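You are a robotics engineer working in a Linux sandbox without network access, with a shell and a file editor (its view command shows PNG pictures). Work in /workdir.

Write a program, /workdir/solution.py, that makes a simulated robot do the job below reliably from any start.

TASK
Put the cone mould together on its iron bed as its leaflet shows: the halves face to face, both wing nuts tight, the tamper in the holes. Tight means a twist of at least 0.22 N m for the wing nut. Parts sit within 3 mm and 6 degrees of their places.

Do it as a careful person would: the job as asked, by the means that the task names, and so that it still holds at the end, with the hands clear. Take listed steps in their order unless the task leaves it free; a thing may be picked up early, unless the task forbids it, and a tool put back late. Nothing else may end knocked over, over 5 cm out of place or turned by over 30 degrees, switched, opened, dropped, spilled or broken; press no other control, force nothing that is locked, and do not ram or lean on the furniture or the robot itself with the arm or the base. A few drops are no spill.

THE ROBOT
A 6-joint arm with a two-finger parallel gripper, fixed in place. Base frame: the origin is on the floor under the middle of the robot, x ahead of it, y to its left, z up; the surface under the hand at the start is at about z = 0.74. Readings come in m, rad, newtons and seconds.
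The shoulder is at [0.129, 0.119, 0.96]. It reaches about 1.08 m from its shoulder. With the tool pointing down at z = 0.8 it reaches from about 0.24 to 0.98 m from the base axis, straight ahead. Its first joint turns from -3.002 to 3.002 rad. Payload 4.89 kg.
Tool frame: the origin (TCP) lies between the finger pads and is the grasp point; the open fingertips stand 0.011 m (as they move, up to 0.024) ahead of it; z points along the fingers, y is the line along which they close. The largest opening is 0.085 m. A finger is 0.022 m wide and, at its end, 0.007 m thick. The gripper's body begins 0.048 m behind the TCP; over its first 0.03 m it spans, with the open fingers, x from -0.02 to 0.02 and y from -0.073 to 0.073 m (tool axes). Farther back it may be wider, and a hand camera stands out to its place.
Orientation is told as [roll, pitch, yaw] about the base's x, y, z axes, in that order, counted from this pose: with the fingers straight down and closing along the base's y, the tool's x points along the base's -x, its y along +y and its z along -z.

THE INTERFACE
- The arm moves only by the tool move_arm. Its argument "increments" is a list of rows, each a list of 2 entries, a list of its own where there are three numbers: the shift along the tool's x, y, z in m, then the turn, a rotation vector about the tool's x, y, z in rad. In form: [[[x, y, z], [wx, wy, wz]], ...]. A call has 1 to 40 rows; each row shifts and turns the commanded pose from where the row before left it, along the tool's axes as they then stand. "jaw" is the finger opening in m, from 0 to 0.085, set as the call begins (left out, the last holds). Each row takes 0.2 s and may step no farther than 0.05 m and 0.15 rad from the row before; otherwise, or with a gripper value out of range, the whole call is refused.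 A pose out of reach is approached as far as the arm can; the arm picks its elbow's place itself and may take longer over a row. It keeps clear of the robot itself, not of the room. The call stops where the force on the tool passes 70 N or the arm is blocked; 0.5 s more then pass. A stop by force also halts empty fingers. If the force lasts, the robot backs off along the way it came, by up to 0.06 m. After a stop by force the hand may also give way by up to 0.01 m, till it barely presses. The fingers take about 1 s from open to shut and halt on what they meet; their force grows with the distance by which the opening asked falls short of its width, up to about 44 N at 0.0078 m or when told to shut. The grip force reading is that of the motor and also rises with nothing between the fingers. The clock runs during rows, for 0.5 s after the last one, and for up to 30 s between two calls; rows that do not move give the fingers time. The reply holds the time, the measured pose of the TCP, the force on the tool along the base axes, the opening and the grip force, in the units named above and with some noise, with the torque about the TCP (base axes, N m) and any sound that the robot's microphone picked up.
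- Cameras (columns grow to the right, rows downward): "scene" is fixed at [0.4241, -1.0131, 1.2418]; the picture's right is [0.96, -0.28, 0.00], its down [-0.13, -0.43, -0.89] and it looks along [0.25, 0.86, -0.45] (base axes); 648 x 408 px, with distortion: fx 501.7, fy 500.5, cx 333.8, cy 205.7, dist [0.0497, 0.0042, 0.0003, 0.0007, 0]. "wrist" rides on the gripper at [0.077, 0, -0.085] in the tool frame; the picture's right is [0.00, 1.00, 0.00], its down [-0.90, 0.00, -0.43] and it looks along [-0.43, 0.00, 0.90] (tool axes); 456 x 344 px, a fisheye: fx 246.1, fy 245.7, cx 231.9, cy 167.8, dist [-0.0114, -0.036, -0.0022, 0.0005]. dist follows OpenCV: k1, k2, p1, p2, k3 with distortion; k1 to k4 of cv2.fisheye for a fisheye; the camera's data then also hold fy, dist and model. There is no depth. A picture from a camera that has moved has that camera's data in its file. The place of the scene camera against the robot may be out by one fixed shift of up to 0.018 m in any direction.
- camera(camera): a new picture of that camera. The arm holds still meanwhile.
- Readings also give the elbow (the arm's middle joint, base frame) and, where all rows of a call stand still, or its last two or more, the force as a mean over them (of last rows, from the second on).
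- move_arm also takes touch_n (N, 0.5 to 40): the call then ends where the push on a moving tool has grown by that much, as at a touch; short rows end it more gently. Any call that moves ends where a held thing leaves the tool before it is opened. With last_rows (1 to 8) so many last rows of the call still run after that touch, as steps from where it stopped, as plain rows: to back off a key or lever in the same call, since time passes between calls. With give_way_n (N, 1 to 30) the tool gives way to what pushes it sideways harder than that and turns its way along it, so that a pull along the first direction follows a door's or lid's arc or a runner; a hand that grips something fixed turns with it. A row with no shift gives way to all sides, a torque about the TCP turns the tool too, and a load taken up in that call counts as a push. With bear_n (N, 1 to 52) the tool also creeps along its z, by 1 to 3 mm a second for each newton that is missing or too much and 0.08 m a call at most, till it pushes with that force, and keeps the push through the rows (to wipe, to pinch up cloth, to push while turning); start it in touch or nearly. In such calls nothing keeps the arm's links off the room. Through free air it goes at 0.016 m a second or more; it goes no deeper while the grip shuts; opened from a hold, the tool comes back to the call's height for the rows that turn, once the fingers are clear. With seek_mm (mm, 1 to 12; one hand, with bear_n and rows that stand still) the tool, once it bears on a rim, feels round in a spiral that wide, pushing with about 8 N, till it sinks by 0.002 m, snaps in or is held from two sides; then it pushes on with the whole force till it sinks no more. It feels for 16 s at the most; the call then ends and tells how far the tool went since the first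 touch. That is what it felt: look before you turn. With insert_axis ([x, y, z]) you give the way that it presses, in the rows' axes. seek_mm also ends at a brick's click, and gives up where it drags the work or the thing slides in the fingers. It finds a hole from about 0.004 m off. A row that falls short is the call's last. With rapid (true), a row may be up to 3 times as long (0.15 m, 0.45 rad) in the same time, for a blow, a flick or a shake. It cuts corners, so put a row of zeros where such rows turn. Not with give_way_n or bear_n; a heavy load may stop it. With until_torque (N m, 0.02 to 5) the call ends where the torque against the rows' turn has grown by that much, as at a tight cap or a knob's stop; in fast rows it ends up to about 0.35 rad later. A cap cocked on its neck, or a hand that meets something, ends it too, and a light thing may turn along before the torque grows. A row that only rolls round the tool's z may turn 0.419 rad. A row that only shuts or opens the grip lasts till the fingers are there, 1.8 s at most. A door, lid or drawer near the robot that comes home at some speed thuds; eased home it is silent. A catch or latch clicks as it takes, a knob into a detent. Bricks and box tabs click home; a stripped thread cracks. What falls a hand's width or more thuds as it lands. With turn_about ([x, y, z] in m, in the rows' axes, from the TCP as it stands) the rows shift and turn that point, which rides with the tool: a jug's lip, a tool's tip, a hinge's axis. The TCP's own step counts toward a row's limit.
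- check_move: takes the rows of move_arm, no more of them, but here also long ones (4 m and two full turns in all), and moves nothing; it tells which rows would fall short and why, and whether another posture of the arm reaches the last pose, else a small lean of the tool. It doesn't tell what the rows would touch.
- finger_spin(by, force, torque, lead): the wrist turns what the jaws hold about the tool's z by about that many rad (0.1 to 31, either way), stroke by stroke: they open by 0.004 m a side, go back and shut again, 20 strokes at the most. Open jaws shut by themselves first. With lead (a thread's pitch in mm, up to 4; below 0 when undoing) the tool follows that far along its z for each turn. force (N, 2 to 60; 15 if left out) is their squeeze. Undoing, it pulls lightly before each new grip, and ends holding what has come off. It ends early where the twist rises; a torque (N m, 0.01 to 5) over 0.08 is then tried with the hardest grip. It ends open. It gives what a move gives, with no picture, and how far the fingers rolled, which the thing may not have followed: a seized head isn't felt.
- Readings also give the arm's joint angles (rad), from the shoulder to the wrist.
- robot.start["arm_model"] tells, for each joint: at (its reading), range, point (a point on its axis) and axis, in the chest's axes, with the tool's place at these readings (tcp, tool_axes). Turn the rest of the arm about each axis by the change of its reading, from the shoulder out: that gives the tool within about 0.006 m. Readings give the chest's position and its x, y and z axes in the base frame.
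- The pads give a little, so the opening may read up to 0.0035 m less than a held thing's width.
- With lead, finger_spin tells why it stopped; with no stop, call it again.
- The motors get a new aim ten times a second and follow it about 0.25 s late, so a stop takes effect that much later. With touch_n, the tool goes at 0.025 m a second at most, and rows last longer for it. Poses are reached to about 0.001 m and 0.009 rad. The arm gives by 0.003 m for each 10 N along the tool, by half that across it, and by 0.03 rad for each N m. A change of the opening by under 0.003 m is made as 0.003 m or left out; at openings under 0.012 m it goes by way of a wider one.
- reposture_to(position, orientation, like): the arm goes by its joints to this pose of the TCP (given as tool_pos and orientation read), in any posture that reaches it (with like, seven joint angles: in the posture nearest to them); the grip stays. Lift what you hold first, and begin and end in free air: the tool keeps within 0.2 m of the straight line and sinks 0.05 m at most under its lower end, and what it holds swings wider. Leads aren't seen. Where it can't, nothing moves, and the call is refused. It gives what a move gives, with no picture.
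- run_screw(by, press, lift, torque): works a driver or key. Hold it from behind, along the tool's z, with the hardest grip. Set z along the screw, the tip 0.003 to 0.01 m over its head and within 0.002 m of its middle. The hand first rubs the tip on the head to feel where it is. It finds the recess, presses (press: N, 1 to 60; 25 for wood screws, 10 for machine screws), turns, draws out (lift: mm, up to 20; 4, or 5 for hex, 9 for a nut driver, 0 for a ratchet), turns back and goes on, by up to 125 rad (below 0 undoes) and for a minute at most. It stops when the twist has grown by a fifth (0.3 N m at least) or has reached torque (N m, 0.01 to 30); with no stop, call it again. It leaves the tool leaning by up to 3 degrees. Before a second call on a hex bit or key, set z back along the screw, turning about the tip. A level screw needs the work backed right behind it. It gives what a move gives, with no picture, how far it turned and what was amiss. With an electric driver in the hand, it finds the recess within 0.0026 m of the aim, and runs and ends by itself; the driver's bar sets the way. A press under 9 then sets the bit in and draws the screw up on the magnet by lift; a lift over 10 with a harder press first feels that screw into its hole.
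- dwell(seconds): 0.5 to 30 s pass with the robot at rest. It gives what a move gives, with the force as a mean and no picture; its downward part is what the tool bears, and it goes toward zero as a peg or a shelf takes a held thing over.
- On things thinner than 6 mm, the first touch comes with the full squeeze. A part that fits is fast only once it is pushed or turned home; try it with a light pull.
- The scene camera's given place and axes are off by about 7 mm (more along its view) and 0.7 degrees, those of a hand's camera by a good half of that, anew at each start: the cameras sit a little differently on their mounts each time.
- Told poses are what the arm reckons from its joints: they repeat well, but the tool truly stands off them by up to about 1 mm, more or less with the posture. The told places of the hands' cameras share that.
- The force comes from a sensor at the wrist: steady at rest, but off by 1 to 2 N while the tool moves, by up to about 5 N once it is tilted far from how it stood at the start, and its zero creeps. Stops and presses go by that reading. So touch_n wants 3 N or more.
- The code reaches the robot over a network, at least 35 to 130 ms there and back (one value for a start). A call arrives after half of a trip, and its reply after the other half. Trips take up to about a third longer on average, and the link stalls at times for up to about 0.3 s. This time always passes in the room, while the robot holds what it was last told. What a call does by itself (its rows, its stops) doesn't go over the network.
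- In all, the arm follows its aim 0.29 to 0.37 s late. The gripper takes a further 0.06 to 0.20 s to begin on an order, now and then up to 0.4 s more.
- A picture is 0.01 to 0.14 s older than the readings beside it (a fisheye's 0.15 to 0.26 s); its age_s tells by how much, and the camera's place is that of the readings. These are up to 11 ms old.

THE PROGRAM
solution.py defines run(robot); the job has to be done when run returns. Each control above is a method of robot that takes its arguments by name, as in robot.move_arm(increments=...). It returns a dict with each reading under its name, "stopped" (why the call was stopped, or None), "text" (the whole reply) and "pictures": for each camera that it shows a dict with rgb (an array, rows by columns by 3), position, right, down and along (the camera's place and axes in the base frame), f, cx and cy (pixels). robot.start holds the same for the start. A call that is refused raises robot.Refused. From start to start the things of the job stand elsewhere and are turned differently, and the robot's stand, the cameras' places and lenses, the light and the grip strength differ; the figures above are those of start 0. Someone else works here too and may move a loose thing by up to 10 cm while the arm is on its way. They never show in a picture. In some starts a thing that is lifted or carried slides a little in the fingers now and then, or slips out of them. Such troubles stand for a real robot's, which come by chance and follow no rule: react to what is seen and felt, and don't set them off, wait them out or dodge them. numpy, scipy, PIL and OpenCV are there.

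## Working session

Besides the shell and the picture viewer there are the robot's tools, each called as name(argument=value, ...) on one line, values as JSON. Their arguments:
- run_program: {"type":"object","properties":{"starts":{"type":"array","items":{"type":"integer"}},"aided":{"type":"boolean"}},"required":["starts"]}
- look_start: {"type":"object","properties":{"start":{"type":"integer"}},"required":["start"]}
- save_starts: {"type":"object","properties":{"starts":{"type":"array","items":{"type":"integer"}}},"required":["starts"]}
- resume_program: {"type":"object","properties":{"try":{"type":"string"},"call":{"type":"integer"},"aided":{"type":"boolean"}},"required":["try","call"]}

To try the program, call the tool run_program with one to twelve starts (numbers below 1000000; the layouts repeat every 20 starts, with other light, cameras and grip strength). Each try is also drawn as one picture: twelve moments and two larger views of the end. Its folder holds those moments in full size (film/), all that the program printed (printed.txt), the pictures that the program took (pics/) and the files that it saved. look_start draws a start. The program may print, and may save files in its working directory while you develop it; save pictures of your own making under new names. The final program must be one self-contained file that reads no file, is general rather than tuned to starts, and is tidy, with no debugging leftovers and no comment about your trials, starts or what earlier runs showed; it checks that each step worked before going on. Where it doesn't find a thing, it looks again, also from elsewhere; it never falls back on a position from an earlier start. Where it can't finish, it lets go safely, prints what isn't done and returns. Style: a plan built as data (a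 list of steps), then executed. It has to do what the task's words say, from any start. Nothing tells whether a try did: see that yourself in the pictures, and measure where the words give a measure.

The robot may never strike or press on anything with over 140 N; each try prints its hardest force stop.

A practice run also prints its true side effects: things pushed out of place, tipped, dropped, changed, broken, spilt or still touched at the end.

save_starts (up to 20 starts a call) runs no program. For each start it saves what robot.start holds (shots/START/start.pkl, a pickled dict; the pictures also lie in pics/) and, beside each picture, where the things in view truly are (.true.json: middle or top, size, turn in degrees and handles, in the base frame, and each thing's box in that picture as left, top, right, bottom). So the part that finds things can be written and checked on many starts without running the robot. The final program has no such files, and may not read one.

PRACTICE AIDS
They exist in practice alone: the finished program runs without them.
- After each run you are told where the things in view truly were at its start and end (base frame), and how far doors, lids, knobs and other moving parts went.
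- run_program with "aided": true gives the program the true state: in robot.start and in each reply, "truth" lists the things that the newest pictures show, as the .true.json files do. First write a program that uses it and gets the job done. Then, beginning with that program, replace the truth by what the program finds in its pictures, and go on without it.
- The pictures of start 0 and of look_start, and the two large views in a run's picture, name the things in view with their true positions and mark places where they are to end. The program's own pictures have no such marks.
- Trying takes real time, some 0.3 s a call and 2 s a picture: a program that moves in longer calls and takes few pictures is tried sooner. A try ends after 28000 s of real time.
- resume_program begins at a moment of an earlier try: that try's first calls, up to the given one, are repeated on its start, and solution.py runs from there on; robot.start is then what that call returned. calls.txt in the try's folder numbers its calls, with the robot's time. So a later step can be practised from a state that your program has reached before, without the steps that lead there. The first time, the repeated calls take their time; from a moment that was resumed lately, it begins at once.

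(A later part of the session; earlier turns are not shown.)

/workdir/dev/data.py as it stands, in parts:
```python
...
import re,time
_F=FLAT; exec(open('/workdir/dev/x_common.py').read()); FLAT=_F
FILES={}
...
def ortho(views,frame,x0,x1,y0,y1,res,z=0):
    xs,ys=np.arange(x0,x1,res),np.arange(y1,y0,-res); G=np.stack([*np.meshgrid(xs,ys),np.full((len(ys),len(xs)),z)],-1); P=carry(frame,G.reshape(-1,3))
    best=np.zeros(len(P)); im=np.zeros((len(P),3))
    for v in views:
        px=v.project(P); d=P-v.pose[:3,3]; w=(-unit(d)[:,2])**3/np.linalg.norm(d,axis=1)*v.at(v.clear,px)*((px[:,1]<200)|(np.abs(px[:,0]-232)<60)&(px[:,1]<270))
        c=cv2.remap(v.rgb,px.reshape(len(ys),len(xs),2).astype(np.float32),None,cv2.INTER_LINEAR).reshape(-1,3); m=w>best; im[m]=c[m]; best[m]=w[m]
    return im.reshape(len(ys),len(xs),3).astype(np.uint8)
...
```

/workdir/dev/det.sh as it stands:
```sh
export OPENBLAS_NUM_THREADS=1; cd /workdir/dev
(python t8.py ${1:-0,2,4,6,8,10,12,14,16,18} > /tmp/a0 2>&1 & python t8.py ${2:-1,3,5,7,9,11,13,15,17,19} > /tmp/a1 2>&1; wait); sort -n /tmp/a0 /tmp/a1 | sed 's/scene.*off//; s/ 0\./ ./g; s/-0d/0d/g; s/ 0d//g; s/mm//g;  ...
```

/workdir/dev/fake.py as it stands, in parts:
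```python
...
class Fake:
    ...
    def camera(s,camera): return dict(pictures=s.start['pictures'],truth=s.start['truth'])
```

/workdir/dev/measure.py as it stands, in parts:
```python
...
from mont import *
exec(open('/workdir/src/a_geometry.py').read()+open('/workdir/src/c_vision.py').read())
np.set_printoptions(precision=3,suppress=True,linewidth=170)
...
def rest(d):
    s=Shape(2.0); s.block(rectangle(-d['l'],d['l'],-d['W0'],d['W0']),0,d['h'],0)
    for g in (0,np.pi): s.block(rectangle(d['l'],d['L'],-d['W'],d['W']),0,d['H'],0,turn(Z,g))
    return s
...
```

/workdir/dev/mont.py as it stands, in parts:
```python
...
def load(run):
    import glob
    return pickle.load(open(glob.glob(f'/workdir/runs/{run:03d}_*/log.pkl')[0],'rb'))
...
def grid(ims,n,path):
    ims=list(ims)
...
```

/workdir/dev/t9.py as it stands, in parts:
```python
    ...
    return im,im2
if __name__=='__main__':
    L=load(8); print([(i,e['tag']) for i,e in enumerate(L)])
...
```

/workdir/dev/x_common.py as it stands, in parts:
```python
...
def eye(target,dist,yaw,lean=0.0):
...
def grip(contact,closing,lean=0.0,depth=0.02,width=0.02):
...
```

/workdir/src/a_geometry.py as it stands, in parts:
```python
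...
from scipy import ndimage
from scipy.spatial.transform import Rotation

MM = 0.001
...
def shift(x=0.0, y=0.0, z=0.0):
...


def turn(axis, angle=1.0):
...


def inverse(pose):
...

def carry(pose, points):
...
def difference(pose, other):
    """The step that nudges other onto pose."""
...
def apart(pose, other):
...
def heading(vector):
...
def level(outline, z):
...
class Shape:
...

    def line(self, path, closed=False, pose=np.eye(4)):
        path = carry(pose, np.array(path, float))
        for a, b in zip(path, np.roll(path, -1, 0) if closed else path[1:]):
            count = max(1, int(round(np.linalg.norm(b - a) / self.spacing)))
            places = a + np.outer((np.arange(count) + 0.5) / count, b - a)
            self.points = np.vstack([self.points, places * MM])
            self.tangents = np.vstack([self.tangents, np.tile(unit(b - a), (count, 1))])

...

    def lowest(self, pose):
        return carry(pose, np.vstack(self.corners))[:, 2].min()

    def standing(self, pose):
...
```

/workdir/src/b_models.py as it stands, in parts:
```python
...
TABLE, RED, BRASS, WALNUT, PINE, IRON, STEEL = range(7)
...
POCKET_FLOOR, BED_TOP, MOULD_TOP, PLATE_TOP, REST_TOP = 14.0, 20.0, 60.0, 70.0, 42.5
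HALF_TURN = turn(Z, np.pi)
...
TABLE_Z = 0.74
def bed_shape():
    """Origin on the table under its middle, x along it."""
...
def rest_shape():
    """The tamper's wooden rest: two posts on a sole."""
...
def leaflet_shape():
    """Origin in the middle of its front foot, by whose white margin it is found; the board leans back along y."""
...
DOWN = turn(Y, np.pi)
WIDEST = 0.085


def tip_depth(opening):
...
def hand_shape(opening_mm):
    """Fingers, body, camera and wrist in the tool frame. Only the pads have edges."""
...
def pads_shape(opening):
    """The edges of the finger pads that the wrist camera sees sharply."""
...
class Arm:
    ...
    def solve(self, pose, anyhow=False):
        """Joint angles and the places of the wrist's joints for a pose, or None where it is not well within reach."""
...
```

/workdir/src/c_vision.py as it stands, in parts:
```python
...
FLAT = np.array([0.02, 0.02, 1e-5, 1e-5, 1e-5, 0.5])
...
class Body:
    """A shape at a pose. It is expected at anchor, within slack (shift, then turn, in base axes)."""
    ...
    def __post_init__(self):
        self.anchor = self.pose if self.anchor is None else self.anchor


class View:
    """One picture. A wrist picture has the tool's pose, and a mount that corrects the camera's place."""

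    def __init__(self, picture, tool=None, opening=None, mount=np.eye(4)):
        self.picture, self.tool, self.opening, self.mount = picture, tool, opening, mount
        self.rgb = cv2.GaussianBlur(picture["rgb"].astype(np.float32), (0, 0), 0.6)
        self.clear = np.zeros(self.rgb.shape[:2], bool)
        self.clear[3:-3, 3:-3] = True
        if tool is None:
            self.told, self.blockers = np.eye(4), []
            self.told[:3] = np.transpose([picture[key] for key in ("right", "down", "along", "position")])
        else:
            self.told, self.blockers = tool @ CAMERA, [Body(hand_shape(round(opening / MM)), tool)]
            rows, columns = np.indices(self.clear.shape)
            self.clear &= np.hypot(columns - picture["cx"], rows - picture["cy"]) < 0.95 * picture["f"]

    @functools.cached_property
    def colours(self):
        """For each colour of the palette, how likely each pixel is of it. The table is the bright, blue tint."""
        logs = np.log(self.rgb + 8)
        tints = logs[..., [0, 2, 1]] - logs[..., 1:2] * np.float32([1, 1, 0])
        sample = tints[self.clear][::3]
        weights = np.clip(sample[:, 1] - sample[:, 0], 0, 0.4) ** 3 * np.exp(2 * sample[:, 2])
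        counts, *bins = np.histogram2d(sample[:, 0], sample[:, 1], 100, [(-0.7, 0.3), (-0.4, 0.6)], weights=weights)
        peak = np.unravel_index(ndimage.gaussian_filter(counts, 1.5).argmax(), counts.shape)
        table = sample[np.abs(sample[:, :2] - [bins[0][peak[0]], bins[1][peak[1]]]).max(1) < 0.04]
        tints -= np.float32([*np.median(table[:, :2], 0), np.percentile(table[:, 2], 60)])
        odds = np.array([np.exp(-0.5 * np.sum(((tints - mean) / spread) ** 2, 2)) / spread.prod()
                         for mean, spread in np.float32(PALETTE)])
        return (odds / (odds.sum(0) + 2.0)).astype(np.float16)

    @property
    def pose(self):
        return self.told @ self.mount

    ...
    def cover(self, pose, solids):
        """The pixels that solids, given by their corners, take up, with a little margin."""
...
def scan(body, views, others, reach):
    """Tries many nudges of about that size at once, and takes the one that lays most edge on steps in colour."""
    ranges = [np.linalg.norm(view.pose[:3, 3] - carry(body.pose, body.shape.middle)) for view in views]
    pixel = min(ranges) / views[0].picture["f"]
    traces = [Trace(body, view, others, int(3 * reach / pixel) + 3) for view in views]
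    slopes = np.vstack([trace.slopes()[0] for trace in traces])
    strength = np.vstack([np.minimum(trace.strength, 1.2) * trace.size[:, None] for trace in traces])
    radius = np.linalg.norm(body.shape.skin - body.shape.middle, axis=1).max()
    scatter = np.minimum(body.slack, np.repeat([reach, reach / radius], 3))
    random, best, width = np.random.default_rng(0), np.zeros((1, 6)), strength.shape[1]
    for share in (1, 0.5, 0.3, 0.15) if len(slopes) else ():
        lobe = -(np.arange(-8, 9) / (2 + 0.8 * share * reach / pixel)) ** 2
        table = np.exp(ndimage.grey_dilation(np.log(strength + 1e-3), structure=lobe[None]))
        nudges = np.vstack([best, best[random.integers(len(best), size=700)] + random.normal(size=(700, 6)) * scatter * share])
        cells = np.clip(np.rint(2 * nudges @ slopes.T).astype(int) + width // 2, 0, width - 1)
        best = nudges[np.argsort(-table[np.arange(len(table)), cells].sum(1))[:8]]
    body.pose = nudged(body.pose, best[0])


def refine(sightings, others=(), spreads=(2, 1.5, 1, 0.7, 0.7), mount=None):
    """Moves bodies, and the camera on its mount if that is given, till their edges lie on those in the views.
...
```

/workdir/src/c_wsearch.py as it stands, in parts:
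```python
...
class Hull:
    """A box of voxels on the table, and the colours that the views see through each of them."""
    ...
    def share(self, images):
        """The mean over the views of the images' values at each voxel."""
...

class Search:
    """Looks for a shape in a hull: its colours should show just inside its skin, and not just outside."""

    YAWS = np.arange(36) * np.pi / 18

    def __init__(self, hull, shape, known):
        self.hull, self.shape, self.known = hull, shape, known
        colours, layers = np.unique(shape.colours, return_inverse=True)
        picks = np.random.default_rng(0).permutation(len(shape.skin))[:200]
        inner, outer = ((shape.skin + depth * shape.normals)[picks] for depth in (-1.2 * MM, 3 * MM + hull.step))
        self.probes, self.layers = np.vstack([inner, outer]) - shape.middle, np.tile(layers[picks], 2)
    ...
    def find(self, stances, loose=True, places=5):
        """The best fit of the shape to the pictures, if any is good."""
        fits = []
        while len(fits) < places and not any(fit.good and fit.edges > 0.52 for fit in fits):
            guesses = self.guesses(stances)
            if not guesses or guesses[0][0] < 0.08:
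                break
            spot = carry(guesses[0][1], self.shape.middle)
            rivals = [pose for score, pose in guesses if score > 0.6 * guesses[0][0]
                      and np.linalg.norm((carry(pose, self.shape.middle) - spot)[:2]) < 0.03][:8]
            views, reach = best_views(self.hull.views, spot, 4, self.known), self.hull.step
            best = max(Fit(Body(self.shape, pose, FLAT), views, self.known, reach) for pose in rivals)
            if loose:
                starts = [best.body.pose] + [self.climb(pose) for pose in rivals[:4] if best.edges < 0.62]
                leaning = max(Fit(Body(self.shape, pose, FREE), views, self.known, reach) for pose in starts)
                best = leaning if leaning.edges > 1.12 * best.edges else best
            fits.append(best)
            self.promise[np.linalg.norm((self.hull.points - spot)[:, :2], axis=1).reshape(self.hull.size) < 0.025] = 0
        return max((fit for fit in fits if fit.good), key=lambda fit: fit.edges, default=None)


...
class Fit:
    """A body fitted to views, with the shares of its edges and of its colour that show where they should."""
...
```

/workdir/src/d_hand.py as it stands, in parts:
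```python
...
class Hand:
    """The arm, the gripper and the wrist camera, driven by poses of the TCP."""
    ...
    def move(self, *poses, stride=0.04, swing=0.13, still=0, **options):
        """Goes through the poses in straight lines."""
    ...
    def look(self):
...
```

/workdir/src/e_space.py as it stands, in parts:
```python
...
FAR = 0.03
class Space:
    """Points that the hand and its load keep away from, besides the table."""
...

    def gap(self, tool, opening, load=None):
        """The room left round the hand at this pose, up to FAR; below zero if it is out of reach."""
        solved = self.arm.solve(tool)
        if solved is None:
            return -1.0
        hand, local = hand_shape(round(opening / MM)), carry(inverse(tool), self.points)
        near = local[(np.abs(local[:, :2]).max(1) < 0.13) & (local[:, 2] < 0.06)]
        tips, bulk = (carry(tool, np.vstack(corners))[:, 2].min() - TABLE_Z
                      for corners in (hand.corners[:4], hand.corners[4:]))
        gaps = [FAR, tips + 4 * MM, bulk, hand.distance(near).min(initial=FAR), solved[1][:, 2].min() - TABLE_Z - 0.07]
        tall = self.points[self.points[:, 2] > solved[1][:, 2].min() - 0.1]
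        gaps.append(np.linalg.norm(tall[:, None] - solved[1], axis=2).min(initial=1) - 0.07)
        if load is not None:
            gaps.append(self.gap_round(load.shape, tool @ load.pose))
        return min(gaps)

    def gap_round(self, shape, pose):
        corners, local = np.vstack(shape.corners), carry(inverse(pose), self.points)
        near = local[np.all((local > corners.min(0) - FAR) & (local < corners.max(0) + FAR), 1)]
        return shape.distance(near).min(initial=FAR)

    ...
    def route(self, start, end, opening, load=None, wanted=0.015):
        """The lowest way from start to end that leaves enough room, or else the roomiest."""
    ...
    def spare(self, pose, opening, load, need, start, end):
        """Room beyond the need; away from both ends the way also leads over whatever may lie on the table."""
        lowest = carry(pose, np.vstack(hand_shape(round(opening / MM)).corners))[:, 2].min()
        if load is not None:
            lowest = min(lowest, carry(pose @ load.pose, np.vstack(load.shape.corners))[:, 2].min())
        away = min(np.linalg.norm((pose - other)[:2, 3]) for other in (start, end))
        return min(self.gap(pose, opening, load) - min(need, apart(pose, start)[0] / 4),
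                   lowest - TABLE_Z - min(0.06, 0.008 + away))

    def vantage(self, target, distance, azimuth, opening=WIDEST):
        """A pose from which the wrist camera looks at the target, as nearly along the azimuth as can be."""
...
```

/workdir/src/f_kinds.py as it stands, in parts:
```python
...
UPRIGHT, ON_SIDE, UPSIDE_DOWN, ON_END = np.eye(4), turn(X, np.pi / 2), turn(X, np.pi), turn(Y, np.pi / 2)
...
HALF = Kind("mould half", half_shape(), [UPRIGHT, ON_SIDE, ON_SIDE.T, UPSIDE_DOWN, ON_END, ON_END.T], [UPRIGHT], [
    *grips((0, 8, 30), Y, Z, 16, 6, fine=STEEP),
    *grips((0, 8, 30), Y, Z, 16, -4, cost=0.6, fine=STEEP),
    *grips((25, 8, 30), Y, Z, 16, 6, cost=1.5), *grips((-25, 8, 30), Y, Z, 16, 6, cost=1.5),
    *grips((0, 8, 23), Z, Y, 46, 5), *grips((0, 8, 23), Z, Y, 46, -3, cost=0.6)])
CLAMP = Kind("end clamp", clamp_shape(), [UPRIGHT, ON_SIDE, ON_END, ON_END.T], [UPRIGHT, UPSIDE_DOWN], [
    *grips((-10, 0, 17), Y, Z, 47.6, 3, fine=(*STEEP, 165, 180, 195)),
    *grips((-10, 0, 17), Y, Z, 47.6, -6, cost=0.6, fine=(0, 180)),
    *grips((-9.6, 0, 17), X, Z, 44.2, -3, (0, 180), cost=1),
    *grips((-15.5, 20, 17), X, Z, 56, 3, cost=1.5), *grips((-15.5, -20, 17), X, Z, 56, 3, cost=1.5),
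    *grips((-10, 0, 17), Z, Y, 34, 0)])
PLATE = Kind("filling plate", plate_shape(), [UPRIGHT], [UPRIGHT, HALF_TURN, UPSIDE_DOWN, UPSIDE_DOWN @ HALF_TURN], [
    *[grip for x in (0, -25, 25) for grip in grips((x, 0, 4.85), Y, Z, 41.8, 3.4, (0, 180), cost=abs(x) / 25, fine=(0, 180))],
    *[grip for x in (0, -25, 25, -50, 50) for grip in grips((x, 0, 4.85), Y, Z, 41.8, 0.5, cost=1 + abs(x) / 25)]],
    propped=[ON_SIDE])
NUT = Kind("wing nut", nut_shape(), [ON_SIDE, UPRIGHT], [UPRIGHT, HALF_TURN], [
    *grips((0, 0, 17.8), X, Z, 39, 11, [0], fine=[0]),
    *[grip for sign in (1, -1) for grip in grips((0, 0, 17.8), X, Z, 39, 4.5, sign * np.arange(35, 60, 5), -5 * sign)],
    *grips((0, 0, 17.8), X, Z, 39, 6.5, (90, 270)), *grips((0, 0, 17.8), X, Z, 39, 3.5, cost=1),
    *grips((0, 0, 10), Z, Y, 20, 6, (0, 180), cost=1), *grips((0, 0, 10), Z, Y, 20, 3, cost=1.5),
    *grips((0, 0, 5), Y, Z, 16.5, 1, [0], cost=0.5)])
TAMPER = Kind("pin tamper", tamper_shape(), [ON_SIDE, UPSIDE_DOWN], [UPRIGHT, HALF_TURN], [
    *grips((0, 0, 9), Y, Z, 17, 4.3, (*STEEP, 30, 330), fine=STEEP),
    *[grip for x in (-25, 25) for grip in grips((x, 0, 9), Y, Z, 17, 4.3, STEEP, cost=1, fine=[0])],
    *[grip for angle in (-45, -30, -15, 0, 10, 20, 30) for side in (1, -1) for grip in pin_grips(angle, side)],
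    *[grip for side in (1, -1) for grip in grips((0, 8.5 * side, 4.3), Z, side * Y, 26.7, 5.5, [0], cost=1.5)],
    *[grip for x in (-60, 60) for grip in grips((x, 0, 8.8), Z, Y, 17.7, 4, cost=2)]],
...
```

```bash
cd /workdir; python - <<'EOF'
import re
def sub(f,a,b,n=1):
    s=open(f).read(); assert a in s,(f,a); open(f,'w').write(s.replace(a,b) if n==0 else s.replace(a,b,n))
sub('src/f_kinds.py','X, Z, 39, 4.5, sign','X, Z, 39, 4, sign')
sub('src/f_kinds.py','[UPRIGHT, UPSIDE_DOWN], [','[UPRIGHT, shift(z=0.034) @ UPSIDE_DOWN], [')
sub('src/f_kinds.py','[UPRIGHT, HALF_TURN, UPSIDE_DOWN, UPSIDE_DOWN @ HALF_TURN], [','[\n    twin @ flip for twin in (UPRIGHT, shift(z=0.0097) @ UPSIDE_DOWN) for flip in (UPRIGHT, HALF_TURN)], [')
sub('src/a_geometry.py','''    def lowest(self, pose):
        return carry(pose, np.vstack(self.corners))[:, 2].min()
''','''    @functools.cached_property
    def cloud(self):
        return np.vstack([self.skin, self.points])

    @functools.cached_property
    def radius(self):
        return np.linalg.norm(self.cloud - self.middle, axis=1).max()

    def lowest(self, pose, solids=slice(None)):
        return carry(pose, np.vstack(self.corners[solids]))[:, 2].min()
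''')
sub('src/a_geometry.py','from scipy.spatial.transform','from scipy.spatial import cKDTree\nfrom scipy.spatial.transform')
sub('src/c_vision.py','''    radius = np.linalg.norm(body.shape.skin - body.shape.middle, axis=1).max()
    scatter = np.minimum(body.slack, np.repeat([reach, reach / radius], 3))''','''    scatter = np.minimum(body.slack, np.repeat([reach, reach / body.shape.radius], 3))''')
sub('src/c_vision.py','''        self.anchor = self.pose if self.anchor is None else self.anchor
''','''        self.anchor = self.pose if self.anchor is None else self.anchor

    @property
    def middle(self):
        return carry(self.pose, self.shape.middle)

    @property
    def cloud(self):
        return carry(self.pose, self.shape.cloud)
''')
sub('src/c_vision.py','carry(body.pose, body.shape.middle)) for view','body.middle) for view')
sub('src/b_models.py','WIDEST = 0.085\n','WIDEST = 0.085\nFINGERS, BULK = slice(4), slice(4, None)\n')
sub('src/c_wsearch.py','''

class Search:''','''
    def strays(self, known):
        """The voxels of unknown things that stand on the table."""
        images = [1 - view.colours[TABLE] for view in self.views]
        for view, image in zip(self.views, images):
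            for body in known:
                image[view.cover(body.pose, body.shape.corners)] = 0
        solid = (self.share(images) > 0.55) & (self.table < 0.2) & (self.top[..., None] > 0)
        return ndimage.binary_opening(np.logical_and.accumulate(solid, 2), np.ones((2, 2, 1)))


class Search:''')
s=open('src/e_space.py').read()
a=s.index('    def gap(self'); b=s.index('    def line(self')
s=s[:a]+'''    def gap(self, tool, opening, load=None):
        """The room left round the hand at this pose, up to FAR; below zero if it is out of reach."""
        solved, hand = self.arm.solve(tool), hand_shape(round(opening / MM))
        if solved is None:
            return -1.0
        wrist = solved[1]
        tall = self.points[self.points[:, 2] > wrist[:, 2].min() - 0.1]
        return min(self.gap_round(hand, tool), hand.lowest(tool, BULK) - TABLE_Z, wrist[:, 2].min() - TABLE_Z - 0.07,
                   np.linalg.norm(tall[:, None] - wrist, axis=2).min(initial=1) - 0.07,
                   FAR if load is None else self.gap_round(load.shape, tool @ load.pose))

    def gap_round(self, shape, pose):
        local, gap = carry(inverse(pose), self.points).T, FAR
        for corners, planes in zip(shape.corners, shape.planes):
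            low, high = corners.min(0)[:, None] - gap, corners.max(0)[:, None] + gap
            near = local[:, np.all((local > low) & (local < high), 0)]
            gap = (planes[:, :3] @ near + planes[:, 3:]).max(0).min(initial=gap)
        return gap

'''+s[b:]
s=s.replace('''        lowest = carry(pose, np.vstack(hand_shape(round(opening / MM)).corners))[:, 2].min()
        if load is not None:
            lowest = min(lowest, carry(pose @ load.pose, np.vstack(load.shape.corners))[:, 2].min())
''','''        lowest = hand_shape(round(opening / MM)).lowest(pose)
        if load is not None:
            lowest = min(lowest, load.shape.lowest(pose @ load.pose))
''')
open('src/e_space.py','w').write(s)
EOF
cat > src/g_world.py <<'EOF'


# ------------------------------------------------------------------ what stands where

BED, REST, LEAFLET = bed_shape(), rest_shape(), leaflet_shape()
BOARD = np.array([(x, 0.12 * up - 0.005, 0.265 * up) for x in np.linspace(-0.21, 0.21, 29) for up in np.linspace(0, 1, 20)])


class Mishap(Exception):
    """Something did not go as meant. The job recovers from it and tries the step again."""


@dataclass(eq=False)
class Part(Body):
    """A part of the mould. views: those that show it where it is now; seated: it is at its place."""
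    kind: Kind = None
    views: list = field(default_factory=list)
    lost: bool = True
    seated: bool = False

    def put(self, pose, slack=FLAT, views=()):
        self.pose, self.anchor, self.slack, self.views, self.lost = pose, pose, slack, list(views), False


class World:
    """The things on the table as the cameras have found them, and the hand's ways among them."""

    def __init__(self, hand):
        self.hand, self.bed, self.rest, self.leaflets = hand, None, None, []
        self.parts = [Part(kind.shape, np.eye(4), kind=kind) for kind in (HALF, HALF, CLAMP, CLAMP, PLATE, TAMPER, NUT, NUT)]
        self.strays, self.floor, self.floor_room = np.zeros((0, 3)), None, None

    def bodies(self, *but):
        known = [self.bed, self.rest, *self.leaflets, *(part for part in self.parts if not part.lost)]
        return [body for body in known if body is not None and body not in but]

    def loose(self, *but):
        return [part for part in self.parts if not (part.lost or part.seated or part in but)]

    def space(self, *but):
        boards = [carry(leaflet.pose, BOARD) for leaflet in self.leaflets]
        return Space(self.hand.arm, np.vstack([self.strays, *boards, *(body.cloud for body in self.bodies(*but))]))

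    def travel(self, pose, opening=None, load=None):
        """Goes to the pose by a clear way: with the jaws set to the opening, or with a load in them."""
        hand, options = self.hand, {} if opening is None else {"jaw": float(opening)}
        way = self.space().route(hand.pose, pose, max(opening or 0, hand.opening), load)
        if way is None:
            raise Mishap("there is no clear way")
        if not hand.move(*way, still=2, **options) or apart(hand.pose, pose)[0] > 5 * MM:
            raise Mishap(f"the arm stopped on its way ({hand.reply['stopped']})")

    def regard(self, target, distance, azimuths):
        """Views of the target along each azimuth, counted from the arm's own line to it."""
        views = []
        for azimuth in azimuths:
            space = self.space()
            pose = space.vantage(target, distance, heading(target - self.hand.arm.points[0]) + azimuth)
            if pose is not None and space.route(self.hand.pose, pose, WIDEST) is not None:
                self.travel(pose, WIDEST)
                views.append(self.hand.look())
        return views

    def find_bed(self):
        """Looks where the scene camera suggests, then all round the robot. Gives the views that show the bed."""
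        scene = Hull([View(self.hand.robot.camera(camera="scene")["pictures"]["scene"])],
                     shift(z=TABLE_Z), (-0.4, -1.1), (1.2, 1.2, 0.04), 0.008)
        hints = [pose[:3, 3] for _, pose in Search(scene, BED, []).guesses([UPRIGHT])[:1]]
        hints += [self.hand.arm.points[0] * [1, 1, 0] + [0.68 * np.cos(a), 0.68 * np.sin(a), TABLE_Z]
                  for a in (0.8, 0.3, -0.2, -0.7, 1.3, -1.2)]
        for hint in hints:
            views = self.regard(hint, 0.41, (0, 0.9, -0.9))
            guesses = views and Search(Hull(views, shift(*hint), (-0.3, -0.3), (0.3, 0.3, 0.05), 0.006), BED, []).guesses([UPRIGHT])
            if guesses:
                bed = Body(BED, guesses[0][1], FLAT)
                refine({bed: views}, [], (4, 3, 2, 1.5, 1), self.hand.mount)
                fit = Fit(bed, views, [])
                log("bed", fit.edges, fit.colour, bed.pose) #DEV
                if fit.good and fit.edges > 0.4:
                    self.bed = bed
                    return views
                self.hand.mount[:] = np.eye(4)
        raise Mishap("the iron bed was not found")

    def find_leaflets(self, views):
        hull = Hull(views, self.bed.pose, (-0.8, -0.4), (0.8, 0.4, 0.016), 0.008)
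        while len(self.leaflets) < 3:
            fit = Search(hull, LEAFLET, self.bodies()).find([UPRIGHT], False, 1)
            if fit is None or fit.edges < 0.5:
                break
            self.leaflets.append(fit.body)

    def calibrate(self, views):
        """Fits the bed, and the camera's place on the hand, to close views from all sides. Gives those views."""
        close = self.regard(self.bed.pose[:3, 3] + 0.02 * Z, 0.25, (-1.57, -0.5, 0.5, 1.57))
        views, mount = views + close, self.hand.mount
        pads = Body(pads_shape(views[0].opening), np.eye(4), np.full(6, 1e-5))
        in_hand = [View(view.picture, np.eye(4), view.opening, mount) for view in views[:4]]
        refine({self.bed: views}, [], (5, 4, 3, 2), mount)
        found = refine({self.bed: views, pads: in_hand}, [], (4, 3, 2, 1.5, 1, 1, 0.7, 0.7), mount)
        log("calibrated", [a / b for a, b in found.values()], self.bed.pose, difference(mount, np.eye(4)) * 1000) #DEV
        return close

    def survey(self):
        """Finds the bed, the leaflet, the rest, the parts and whatever else stands near."""
        views = self.find_bed()
        self.find_leaflets(views)
        if not self.leaflets:
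            views += self.regard(self.bed.pose[:3, 3], 0.45, (0.45, -0.45, 1.5, -1.5))
            self.find_leaflets(views)
        views += self.calibrate(views)
        front = np.sign(carry(inverse(self.bed.pose), self.hand.arm.points[0])[1])
        for x, y, azimuth in ((0.22, 0, 0.8), (0.17, 0.14, 0), (0, 0.15, -0.6), (-0.17, 0.13, 0), (-0.22, -0.03, -0.8)):
            views += self.regard(carry(self.bed.pose, [front * x, front * y, 0]), 0.25, [azimuth])
        self.find_leaflets(views)
        self.chart(views)

    def chart(self, views):
        hull = Hull(views, self.bed.pose, (-0.4, -0.32), (0.4, 0.32, 0.07), 0.004)
        fit = self.rest is None and Search(hull, REST, self.bodies()).find([UPRIGHT], False)
        self.rest = fit.body if fit else self.rest
        self.search(hull)
        strays = hull.strays(self.bodies())
        points = hull.points.reshape(*hull.size, 3)
        towers = points[strays[..., -1]][::4, -1]
        shell = strays & ~ndimage.binary_erosion(strays) & (points[..., 2] > TABLE_Z + 0.008)
        self.strays = np.vstack([points[shell]] + [towers + rise * Z for rise in np.arange(0.02, 0.2, 0.02)])
        room = ndimage.distance_transform_edt(np.pad((hull.top > 0) & ~strays[..., 0], 1))[1:-1, 1:-1] * hull.step
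        self.floor, self.floor_room = points[::3, ::3, 0, :2].reshape(-1, 2), room[::3, ::3].ravel()

    def search(self, hull, heights=(0.0,)):
        """Looks in the hull for each lost part, lying at any of the heights."""
        for part in self.parts:
            if part.lost:
                stances = [shift(z=height) @ stance for height in heights for stance in part.kind.stances + part.kind.propped]
                fit = Search(hull, part.shape, self.bodies()).find(stances)
                log("search", part.kind.name, fit and (fit.edges, fit.colour, fit.body.slack is FLAT, fit.body.pose)) #DEV
                if fit:
                    part.put(fit.body.pose, fit.body.slack, hull.views)

    def spots(self, part, shunned=()):
        """Roomy places on the table for the part, the best first."""
        points = np.vstack([self.space(part).points[:, :2], *shunned])
        room = np.minimum(self.floor_room, cKDTree(points).query(self.floor)[0]) - part.shape.radius
        reach = np.linalg.norm(self.floor - self.hand.arm.points[0][:2], axis=1)
        merit = (np.minimum(room, 0.05) - 0.1 * np.linalg.norm(self.floor - part.middle[:2], axis=1)
                 - 0.3 * np.maximum(np.abs(reach - 0.58) - 0.08, 0))
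        spots = []
        for index in np.argsort(-merit):
            if len(spots) < 8 and room[index] > -0.3 * part.shape.radius and self.floor_room[index] > part.shape.radius:
                if all(np.linalg.norm(self.floor[index] - spot) > 0.04 for spot in spots):
                    spots.append(self.floor[index])
        return spots
EOF
cat > src/h_plan.py <<'EOF'


# ------------------------------------------------------------------ choosing grips

BACK = 0.025
TIPPED_ON_REST = shift(0, -0.009, REST_TOP * MM) @ turn(X, np.radians(35)) @ shift(y=0.009)


@dataclass(eq=False)
class Hold:
    """A grip that has room on a part at some pose, with the jaws so far open."""
    grip: Grip
    pose: np.ndarray
    opening: float
    cost: float


@dataclass(eq=False)
class Move:
    """The part is taken by one hold and let go at the other. If that is not its place, it comes to lie at result."""
    take: Hold
    give: Hold
    result: np.ndarray = None


def workable(grip, pose):
    """Whether, on a part at this pose, the grip comes from above and clears the table."""
    tool, hand = pose @ grip.pose, hand_shape(round(grip.width / MM))
    return (tool[2, 2] < -0.55 and hand.lowest(tool, FINGERS) > TABLE_Z - 0.2 * MM
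            and hand.lowest(tool, BULK) > TABLE_Z + 3 * MM)


def cheapest(holds):
    return sorted(filter(None, holds), key=lambda hold: hold.cost)


class Planner:
    """Chooses a part's next move: to its place if one grip serves both ends, or else to where it can be held better."""

    def __init__(self, world, part, *ignored):
        self.world, self.part, self.kind = world, part, part.kind
        self.space = world.space(part, *ignored)
        self.loose = Space(None, np.vstack([np.zeros((0, 3))] + [other.cloud for other in world.loose(part, *ignored)]))

    def holds(self, grips_, pose):
        """Those of the grips that have room on the part at the pose, the best first."""
        near = np.linalg.norm((self.space.points - pose[:3, 3])[:, :2], axis=1) < 0.2
        near |= self.space.points[:, 2] > TABLE_Z + 0.1
        space = Space(self.space.arm, np.vstack([self.space.points[near], carry(pose, self.part.shape.cloud)]))
        return cheapest(self.hold(space, grip, pose) for grip in grips_ if workable(grip, pose))

    @staticmethod
    def hold(space, grip, pose):
        tool, gap, opening = pose @ grip.pose, 0.0, None
        for spare in (7 * MM, 11 * MM, 18 * MM):
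            wider = space.gap(tool, grip.width + spare)
            if wider < gap + 0.3 * MM:
                break
            gap, opening = wider, grip.width + spare
        for way in (tool @ shift(z=-BACK / 2), tool @ shift(z=-BACK), shift(z=BACK) @ tool @ shift(z=-BACK)):
            gap = min(gap, space.gap(way, opening)) if gap > 1.5 * MM else 0.0
        if gap <= 1.5 * MM:
            return None
        bend, roll = space.arm.solve(tool)[0][[2, 5]]
        strain = 2 * (1 + tool[2, 2]) + 3 * max(0.0, 0.5 - bend) + max(0.0, abs(roll) - 2.4)
        return Hold(grip, pose, opening, grip.cost + strain + 4 * MM / gap)

    def berths(self, fine):
        """Ways to set the part down, the nearest to its place first: on the rest or not, its pose when let go,
        its pose afterwards, and the grips that lead on from there."""
        ways = [(False, stance @ twin, stance @ twin) for stance in self.kind.stances for twin in self.kind.twins]
        if self.kind is TAMPER and self.world.rest is not None:
            ways += [(True, TIPPED_ON_REST @ twin, shift(z=REST_TOP * MM) @ twin) for twin in self.kind.twins]
        table, wanted = shift(z=TABLE_Z), fine
        for _ in range(3):
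            onward = [[grip for grip in wanted if workable(grip, table @ result)] for _, _, result in ways]
            level_ = [(*way, grips_) for way, grips_ in zip(ways, onward) if grips_]
            yield level_
            ways = [way for way, grips_ in zip(ways, onward) if not grips_]
            wanted = [grip for grip in self.kind.grips if any(workable(grip, table @ way[1]) for way in level_)]

    def choose(self, places=(), shunned=()):
        """The next move toward any of the places; with none, a move aside. None if the part is hemmed in."""
        part, fine = self.part, [grip for grip in self.kind.grips if grip.fine]
        if self.loose.gap_round(part.shape, shift(z=5 * MM) @ part.pose) < -2 * MM:
            return None
        takes = self.holds(self.kind.grips, part.pose)
        if places:
            gives = [hold for place in places for twin in self.kind.twins
                     if self.loose.gap_round(part.shape, place) > 3 * MM for hold in self.holds(fine, place @ twin)]
            fine = [grip for grip in fine if any(give.grip is grip for give in gives)]
            direct = [Move(take, give) for take in takes for give in gives if take.grip is give.grip]
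            if direct:
                return min(direct, key=lambda move: move.take.cost + move.give.cost)
        spots = self.world.spots(part, shunned)
        for level_ in self.berths(fine) if takes and fine else ():
            options = []
            for spot in spots:
                options += [option for berth in level_ for option in self.stagings(takes, spot, *berth)]
                if options and (spot is not spots[0] or min(option[0] for option in options) < 5):
                    break
            if options:
                return min(options, key=lambda option: option[0])[1]
        return None

    def stagings(self, takes, spot, on_rest, release, result, onward):
        """Costs and moves that set the part down in this way, on the rest or at the spot."""
        if on_rest:
            frames = [self.world.rest.pose @ twin for twin in (UPRIGHT, HALF_TURN)]
        else:
            frames = [shift(*spot, TABLE_Z) @ turn(Z, yaw) @ shift(*-carry(result, self.part.shape.middle)[:2])
                      for yaw in np.arange(8) * np.pi / 4]
        takes = [take for take in takes if workable(take.grip, shift(z=TABLE_Z) @ release)][:6]
        onward = sorted(onward, key=lambda grip: grip.cost)[:8]
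        for frame in frames if takes else ():
            if (self.loose if on_rest else self.space).gap_round(self.part.shape, frame @ release) > 8 * MM:
                gives = self.holds([take.grip for take in takes], frame @ release)
                for after in self.holds(onward, frame @ result)[:1] if gives else ():
                    yield from ((take.cost + give.cost + after.cost, Move(take, give, frame @ result))
                                for take in takes for give in gives if take.grip is give.grip)
EOF
cat > dev/devhead.py <<'EOF'


def log(*items):
    def text(item):
        if isinstance(item, np.ndarray) and item.shape == (4, 4):
            return "(%s|%s)" % (" ".join("%.1f" % v for v in item[:3, 3] * 1000), " ".join("%.1f" % v for v in np.degrees(Rotation.from_matrix(item[:3, :3]).as_euler("xyz"))))
        if isinstance(item, (list, tuple, np.ndarray)):
            return "[" + " ".join(map(text, item)) + "]"
        return "%.2f" % item if isinstance(item, (float, np.floating)) else str(item)
    LINES.append(" ".join(map(text, items)))
    if LOUD: print(LINES[-1], flush=True)
    else: open("log.txt", "a").write("%d %s\n" % (COUNT[0], LINES[-1]))


LINES, LOUD, COUNT = [], False, [0]
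EOF
cat > dev/lib.py <<'EOF'
import sys,glob,os; sys.path.insert(0,'/workdir/dev')
os.environ['OPENBLAS_NUM_THREADS']='1'
from mont import *
import cam,warnings; warnings.filterwarnings('ignore')
for f in sorted(glob.glob('/workdir/src/[a-z]_*.py'))+['/workdir/dev/devhead.py']: exec(compile(open(f).read(),f,'exec'))
LOUD=True
np.set_printoptions(precision=3,suppress=True,linewidth=170)
def show(T): return f"{(T[:3,3]*1000).round(1)} {np.degrees(Rotation.from_matrix(T[:3,:3]).as_euler('xyz')).round(1)}"
def label(im,t): im=np.ascontiguousarray(im); cv2.putText(im,str(t),(4,16),0,.55,(255,255,0),1,cv2.LINE_AA); return im
EOF
cat > dev/t12.py <<'EOF'
from data import *
class R: pass
def world(i):
    S=found(i); r=R(); r.start=S['start']; h=Hand(r); h.mount=S['mount']; W=World(h)
    for n,b in zip(S['N'],S['B']):
        if n=='bed': W.bed=Body(BED,b.pose,FLAT)
        elif n=='rest': W.rest=Body(REST,b.pose,FLAT)
        elif n=='leaflet': W.leaflets.append(Body(LEAFLET,b.pose,FLAT))
        else: next(p for p in W.parts if p.lost and p.kind.name.endswith(n)).put(b.pose)
    fn='/workdir/dev/chart%d.pkl'%i
    if os.path.exists(fn): W.strays,W.floor,W.floor_room,L=pickle.load(open(fn,'rb')); W.leaflets=[Body(LEAFLET,T,FLAT) for T in L]
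    else: W.find_leaflets(S['V']); W.chart(S['V']); pickle.dump((W.strays,W.floor,W.floor_room,[l.pose for l in W.leaflets]),open(fn,'wb'))
    return W,S
def plan_map(W,S,s=2.2):
    F=W.bed.pose
    if carry(inverse(F),W.hand.arm.points[0])[1]>0: F=F@HALF_TURN
    im=ortho(S['V'],F,-.4,.4,-.32,.32,s*MM).copy()
    px=lambda P:np.int32((carry(inverse(F),P)[...,:2]*[1,-1]+[.4,.32])/(s*MM))
    for p,r in zip(px(level(W.floor,.74)),W.floor_room):
        if r>.02: cv2.circle(im,tuple(map(int,p)),0,(0,255,0))
    for p,P in sorted(zip(px(W.strays).tolist(),W.strays.tolist()),key=lambda a:a[1][2]): cv2.circle(im,tuple(p),1,(255,int(max(0,255-(P[2]-.74)*4000)),0),-1)
    for p in W.spots(W.parts[-1])[:3]: cv2.circle(im,tuple(map(int,px(np.r_[p,.74]))),6,(255,0,255),1)
    return im
if __name__=='__main__':
    ims=[]
    for i in map(int,sys.argv[1].split(',')):
        W,S=world(i); ims.append(label(plan_map(W,S),'%d L%d'%(i,len(W.leaflets))))
    grid(ims,4,'/workdir/v/%s.png'%(sys.argv[2] if len(sys.argv)>2 else 'a'))
EOF
cd dev; export OPENBLAS_NUM_THREADS=1; time (python t12.py 0,1,2,3,4,5,6,7,8,9,10,11 a & python t12.py 12,13,14,15,16,17,18,19 b; wait)
```

```text
real	0m28.895s
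user	0m45.828s
sys	0m1.809s
```

View /workdir/v/a.png

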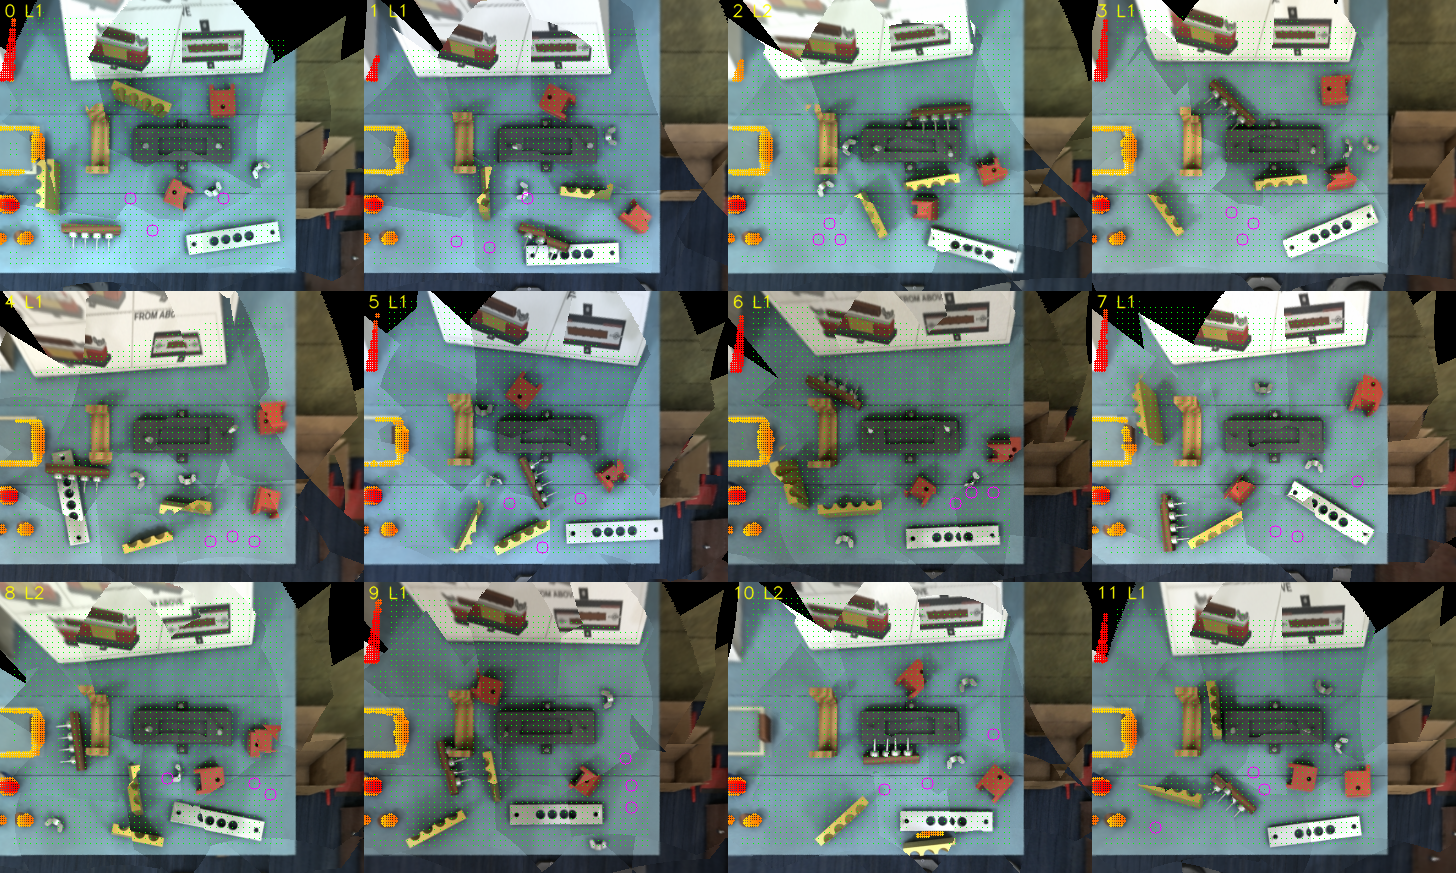

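```bash
cd /workdir; python - <<'EOF'
def sub(f,a,b,n=1):
    s=open(f).read(); assert a in s,(f,a); open(f,'w').write(s.replace(a,b) if n==0 else s.replace(a,b,n))
sub('src/g_world.py','''        strays = hull.strays(self.bodies())
        points = hull.points.reshape(*hull.size, 3)
''','''        points = hull.points.reshape(*hull.size, 3)
        known = cKDTree(np.vstack([body.cloud for body in self.bodies()])[:, :2])
        strays = hull.strays(self.bodies()) & (known.query(points[..., :1, :2])[0] > 0.015)
''')
EOF
cat > dev/t13.py <<'EOF'
from t12 import *
def tilt(h): return np.degrees(np.arccos(-(h.pose@h.grip.pose)[2,2]))
def sim(i):
    W,S=world(i); bed=W.bed.pose; txt='%2d'%i; t0=time.time()
    def do(p,m,tag=''):
        nonlocal txt
        txt+=' %s%s(%.0f>%.0f c%.0f)'%(p.kind.name.split()[-1][0].upper() if m.result is None else p.kind.name.split()[-1][0],tag,tilt(m.take),tilt(m.give),m.take.cost+m.give.cost)
        p.put(m.give.pose if m.result is None else m.result); p.seated=m.result is None
    steps=[(HALF,[shift(0,0,.014)]),(HALF,[HALF_TURN@shift(0,.019,.020)]),(CLAMP,[shift(.088,0,.02)]),(CLAMP,[HALF_TURN@shift(.088,0,.02)]),(PLATE,[shift(z=.06)]),
      (NUT,[shift(.088,0,.078)@turn(Z,a) for a in (0,1.57)]),(NUT,[shift(-.088,0,.078)@turn(Z,a) for a in (0,1.57)]),(TAMPER,[shift(z=.07)])]
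    for k,(kind,pl) in enumerate(steps):
        pl=[bed@p for p in pl]
        for _ in range(7):
            opts=[(p,Planner(W,p).choose(pl)) for p in W.loose() if p.kind is kind]; opts=[o for o in opts if o[1]]
            if opts:
                p,m=min(opts,key=lambda o:(o[1].result is not None,o[1].take.cost+o[1].give.cost)); do(p,m)
                if p.seated:
                    if k==1: p.put(bed@HALF_TURN@shift(z=.014))
                    break
                continue
            done=False
            for p in [p for p in W.loose() if p.kind is kind]:
                for o in sorted(W.loose(p),key=lambda o:np.linalg.norm(o.middle-p.middle)):
                    if not done and Planner(W,p,o).choose(pl):
                        m=Planner(W,o).choose()
                        if m: do(o,m,'!'); done=True
            if not done: txt+=' STUCK '+kind.name; break
    print(txt,'t%.0f'%(time.time()-t0),flush=True)
if __name__=='__main__':
    for i in map(int,sys.argv[1].split(',')): sim(i)
EOF
cat > dev/par.sh <<'EOF'
export OPENBLAS_NUM_THREADS=1; cd /workdir/dev
(python $1 ${2:-0,2,4,6,8,10,12,14,16,18} > /tmp/a0 2>&1 & python $1 ${3:-1,3,5,7,9,11,13,15,17,19} > /tmp/a1 2>&1; wait); sort -n -s /tmp/a0 /tmp/a1
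EOF
rm dev/chart*.pkl; time bash dev/par.sh t13.py
```

```text
 0 H(0>0 c1) H(0>0 c2) C(0>0 c1) C(15>15 c1) P(0>0 c1) n(0>0 c1) n(45>45 c2) N(0>0 c1) n(45>45 c2) N(0>0 c1) t(20>20 c4) t(20>20 c4) t(20>20 c4) t(20>20 c4) t(20>20 c4) t(20>20 c4) t(20>20 c4) t54
 1 H(0>0 c1) H(0>0 c2) C(0>0 c1) C(0>0 c1) t!(20>10 c4) P(0>0 c1) n(0>0 c1) n(45>45 c2) N(0>0 c1) n(45>45 c2) N(0>0 c1) t(30>25 c4) T(0>0 c1) t29
 2 H(0>0 c1) STUCK mould half C(0>0 c1) C(0>0 c1) P(0>0 c1) n(50>40 c3) N(0>0 c1) STUCK wing nut STUCK pin tamper t21
 3 H(0>0 c1) H(0>0 c2) C(0>0 c1) C(0>0 c1) P(0>0 c1) n(0>0 c1) n(45>45 c2) N(0>0 c1) n(40>50 c2) N(0>0 c1) t(22>10 c5) t(30>25 c4) T(0>0 c1) t26
 4 H(0>0 c1) STUCK mould half C(15>15 c1) C(2>0 c1) t!(13>10 c5) P(0>0 c1) STUCK wing nut n(0>0 c1) n(40>50 c2) N(0>0 c1) t(20>35 c4) T(15>15 c2) t29
 5 H(0>0 c1) H(0>0 c2) C(0>0 c1) C(15>15 c2) P(0>0 c1) n(45>45 c2) N(0>0 c1) STUCK wing nut t(20>20 c4) t(20>20 c4) t(20>20 c4) t(20>20 c4) t(20>20 c4) t(20>20 c4) t(20>20 c4) t38
 6 H(0>0 c1) H(0>0 c2) C(0>0 c1) C(0>0 c1) P(0>0 c1) n(0>0 c1) n(45>45 c2) N(0>0 c1) n(45>45 c2) N(0>0 c1) t(30>30 c5) t(20>20 c4) t(20>20 c4) t(20>20 c4) t(20>20 c4) t(20>20 c4) t(20>20 c4) t55
 7 H(0>0 c1) H(15>15 c3) C(0>0 c1) C(0>0 c1) P(0>0 c1) n(45>45 c2) N(0>0 c1) n(15>15 c3) n(45>45 c2) N(0>0 c1) t(20>20 c4) t(20>20 c4) t(20>20 c4) t(20>20 c4) t(20>20 c4) t(20>20 c4) t(20>20 c4) t55
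 8 H(0>0 c1) H(0>0 c2) C(0>0 c1) C(0>0 c1) P(0>0 c1) n(0>0 c2) n(45>45 c2) N(0>0 c1) n(45>45 c2) N(0>0 c1) t(20>20 c4) t(20>20 c4) t(20>20 c4) t(20>20 c4) t(20>20 c4) t(20>20 c4) t(20>20 c4) t60
 9 H(0>0 c1) H(0>0 c2) C(0>0 c1) C(15>15 c1) P(0>0 c1) n(0>0 c1) n(45>45 c2) N(0>0 c1) n(45>45 c2) N(0>0 c1) t(0>0 c5) t(20>20 c4) t(20>20 c4) t(20>20 c4) t(20>20 c4) t(20>20 c4) t(20>20 c4) t49
10 H(0>0 c1) H(0>0 c2) t!(40>35 c6) C(0>0 c1) C(0>0 c1) P(0>0 c1) n(0>0 c1) n(45>45 c2) N(0>0 c1) n(45>45 c2) N(0>0 c1) T(0>0 c1) t30
11 H(0>0 c1) H(0>0 c3) C(0>0 c1) C(0>0 c1) P(0>0 c1) n(0>0 c1) n(45>45 c2) N(0>0 c1) n(45>45 c2) N(0>0 c1) t(20>20 c4) t(20>20 c4) t(20>20 c4) t(20>20 c4) t(20>20 c4) t(20>20 c4) t(20>20 c4) t61
12 H(0>0 c1) H(0>0 c3) C(0>0 c1) C(0>0 c1) P(0>0 c1) n(44>45 c2) N(0>0 c1) n(45>45 c2) N(0>0 c1) t(14>10 c5) t(30>25 c5) T(0>0 c1) t25
13 H(0>0 c1) H(0>0 c3) c(45>45 c2) C(0>0 c1) c(15>15 c4) C(0>0 c1) P(0>0 c1) n(45>45 c2) N(0>0 c1) n(0>0 c1) n(45>45 c2) N(0>0 c1) t(20>20 c4) t(20>20 c4) t(20>20 c4) t(20>20 c4) t(20>20 c4) t(20>20 c4) t(20>20 c4) t61
14 H(0>0 c1) H(0>0 c2) C(0>0 c1) C(0>0 c1) P(0>0 c1) n(45>45 c3) N(0>0 c1) n(0>0 c3) n(45>45 c2) N(0>0 c1) T(8>0 c3) t23
15 H(0>0 c1) H(0>0 c2) C(0>0 c1) C(0>0 c1) P(0>0 c1) n(0>0 c1) n(0>0 c1) n(45>45 c2) N(0>0 c1) n(45>45 c2) N(0>0 c1) t(20>20 c4) t(20>20 c4) t(20>20 c4) t(20>20 c4) t(20>20 c4) t(20>20 c4) t(20>20 c4) t64
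16 H(0>0 c1) H(0>0 c2) C(0>0 c1) C(0>0 c1) P(0>0 c1) n(0>0 c2) n(45>45 c2) N(0>0 c1) STUCK wing nut t(30>25 c4) T(0>0 c1) t17
17 H(0>0 c1) H(0>0 c3) C(0>0 c1) C(0>0 c1) P(0>0 c1) n(45>45 c2) N(0>0 c1) n(15>15 c4) n(45>45 c2) N(0>0 c1) t(20>20 c6) t(30>25 c5) T(15>15 c2) t18
18 H(0>0 c1) H(15>15 c3) C(0>0 c1) C(0>0 c1) P(0>0 c1) n(0>0 c1) n(45>45 c2) N(0>0 c1) n(0>0 c3) n(45>45 c2) N(0>0 c1) t(0>0 c5) t(30>25 c5) T(0>0 c1) t27
19 H(0>0 c1) H(0>0 c2) C(0>0 c1) C(0>0 c1) P(0>0 c1) n(50>40 c2) N(0>0 c1) n(0>0 c4) n(45>45 c2) N(0>0 c1) t(30>25 c7) T(0>0 c1) t20
real	7m25.819s
user	13m23.004s
sys	0m2.530s
```

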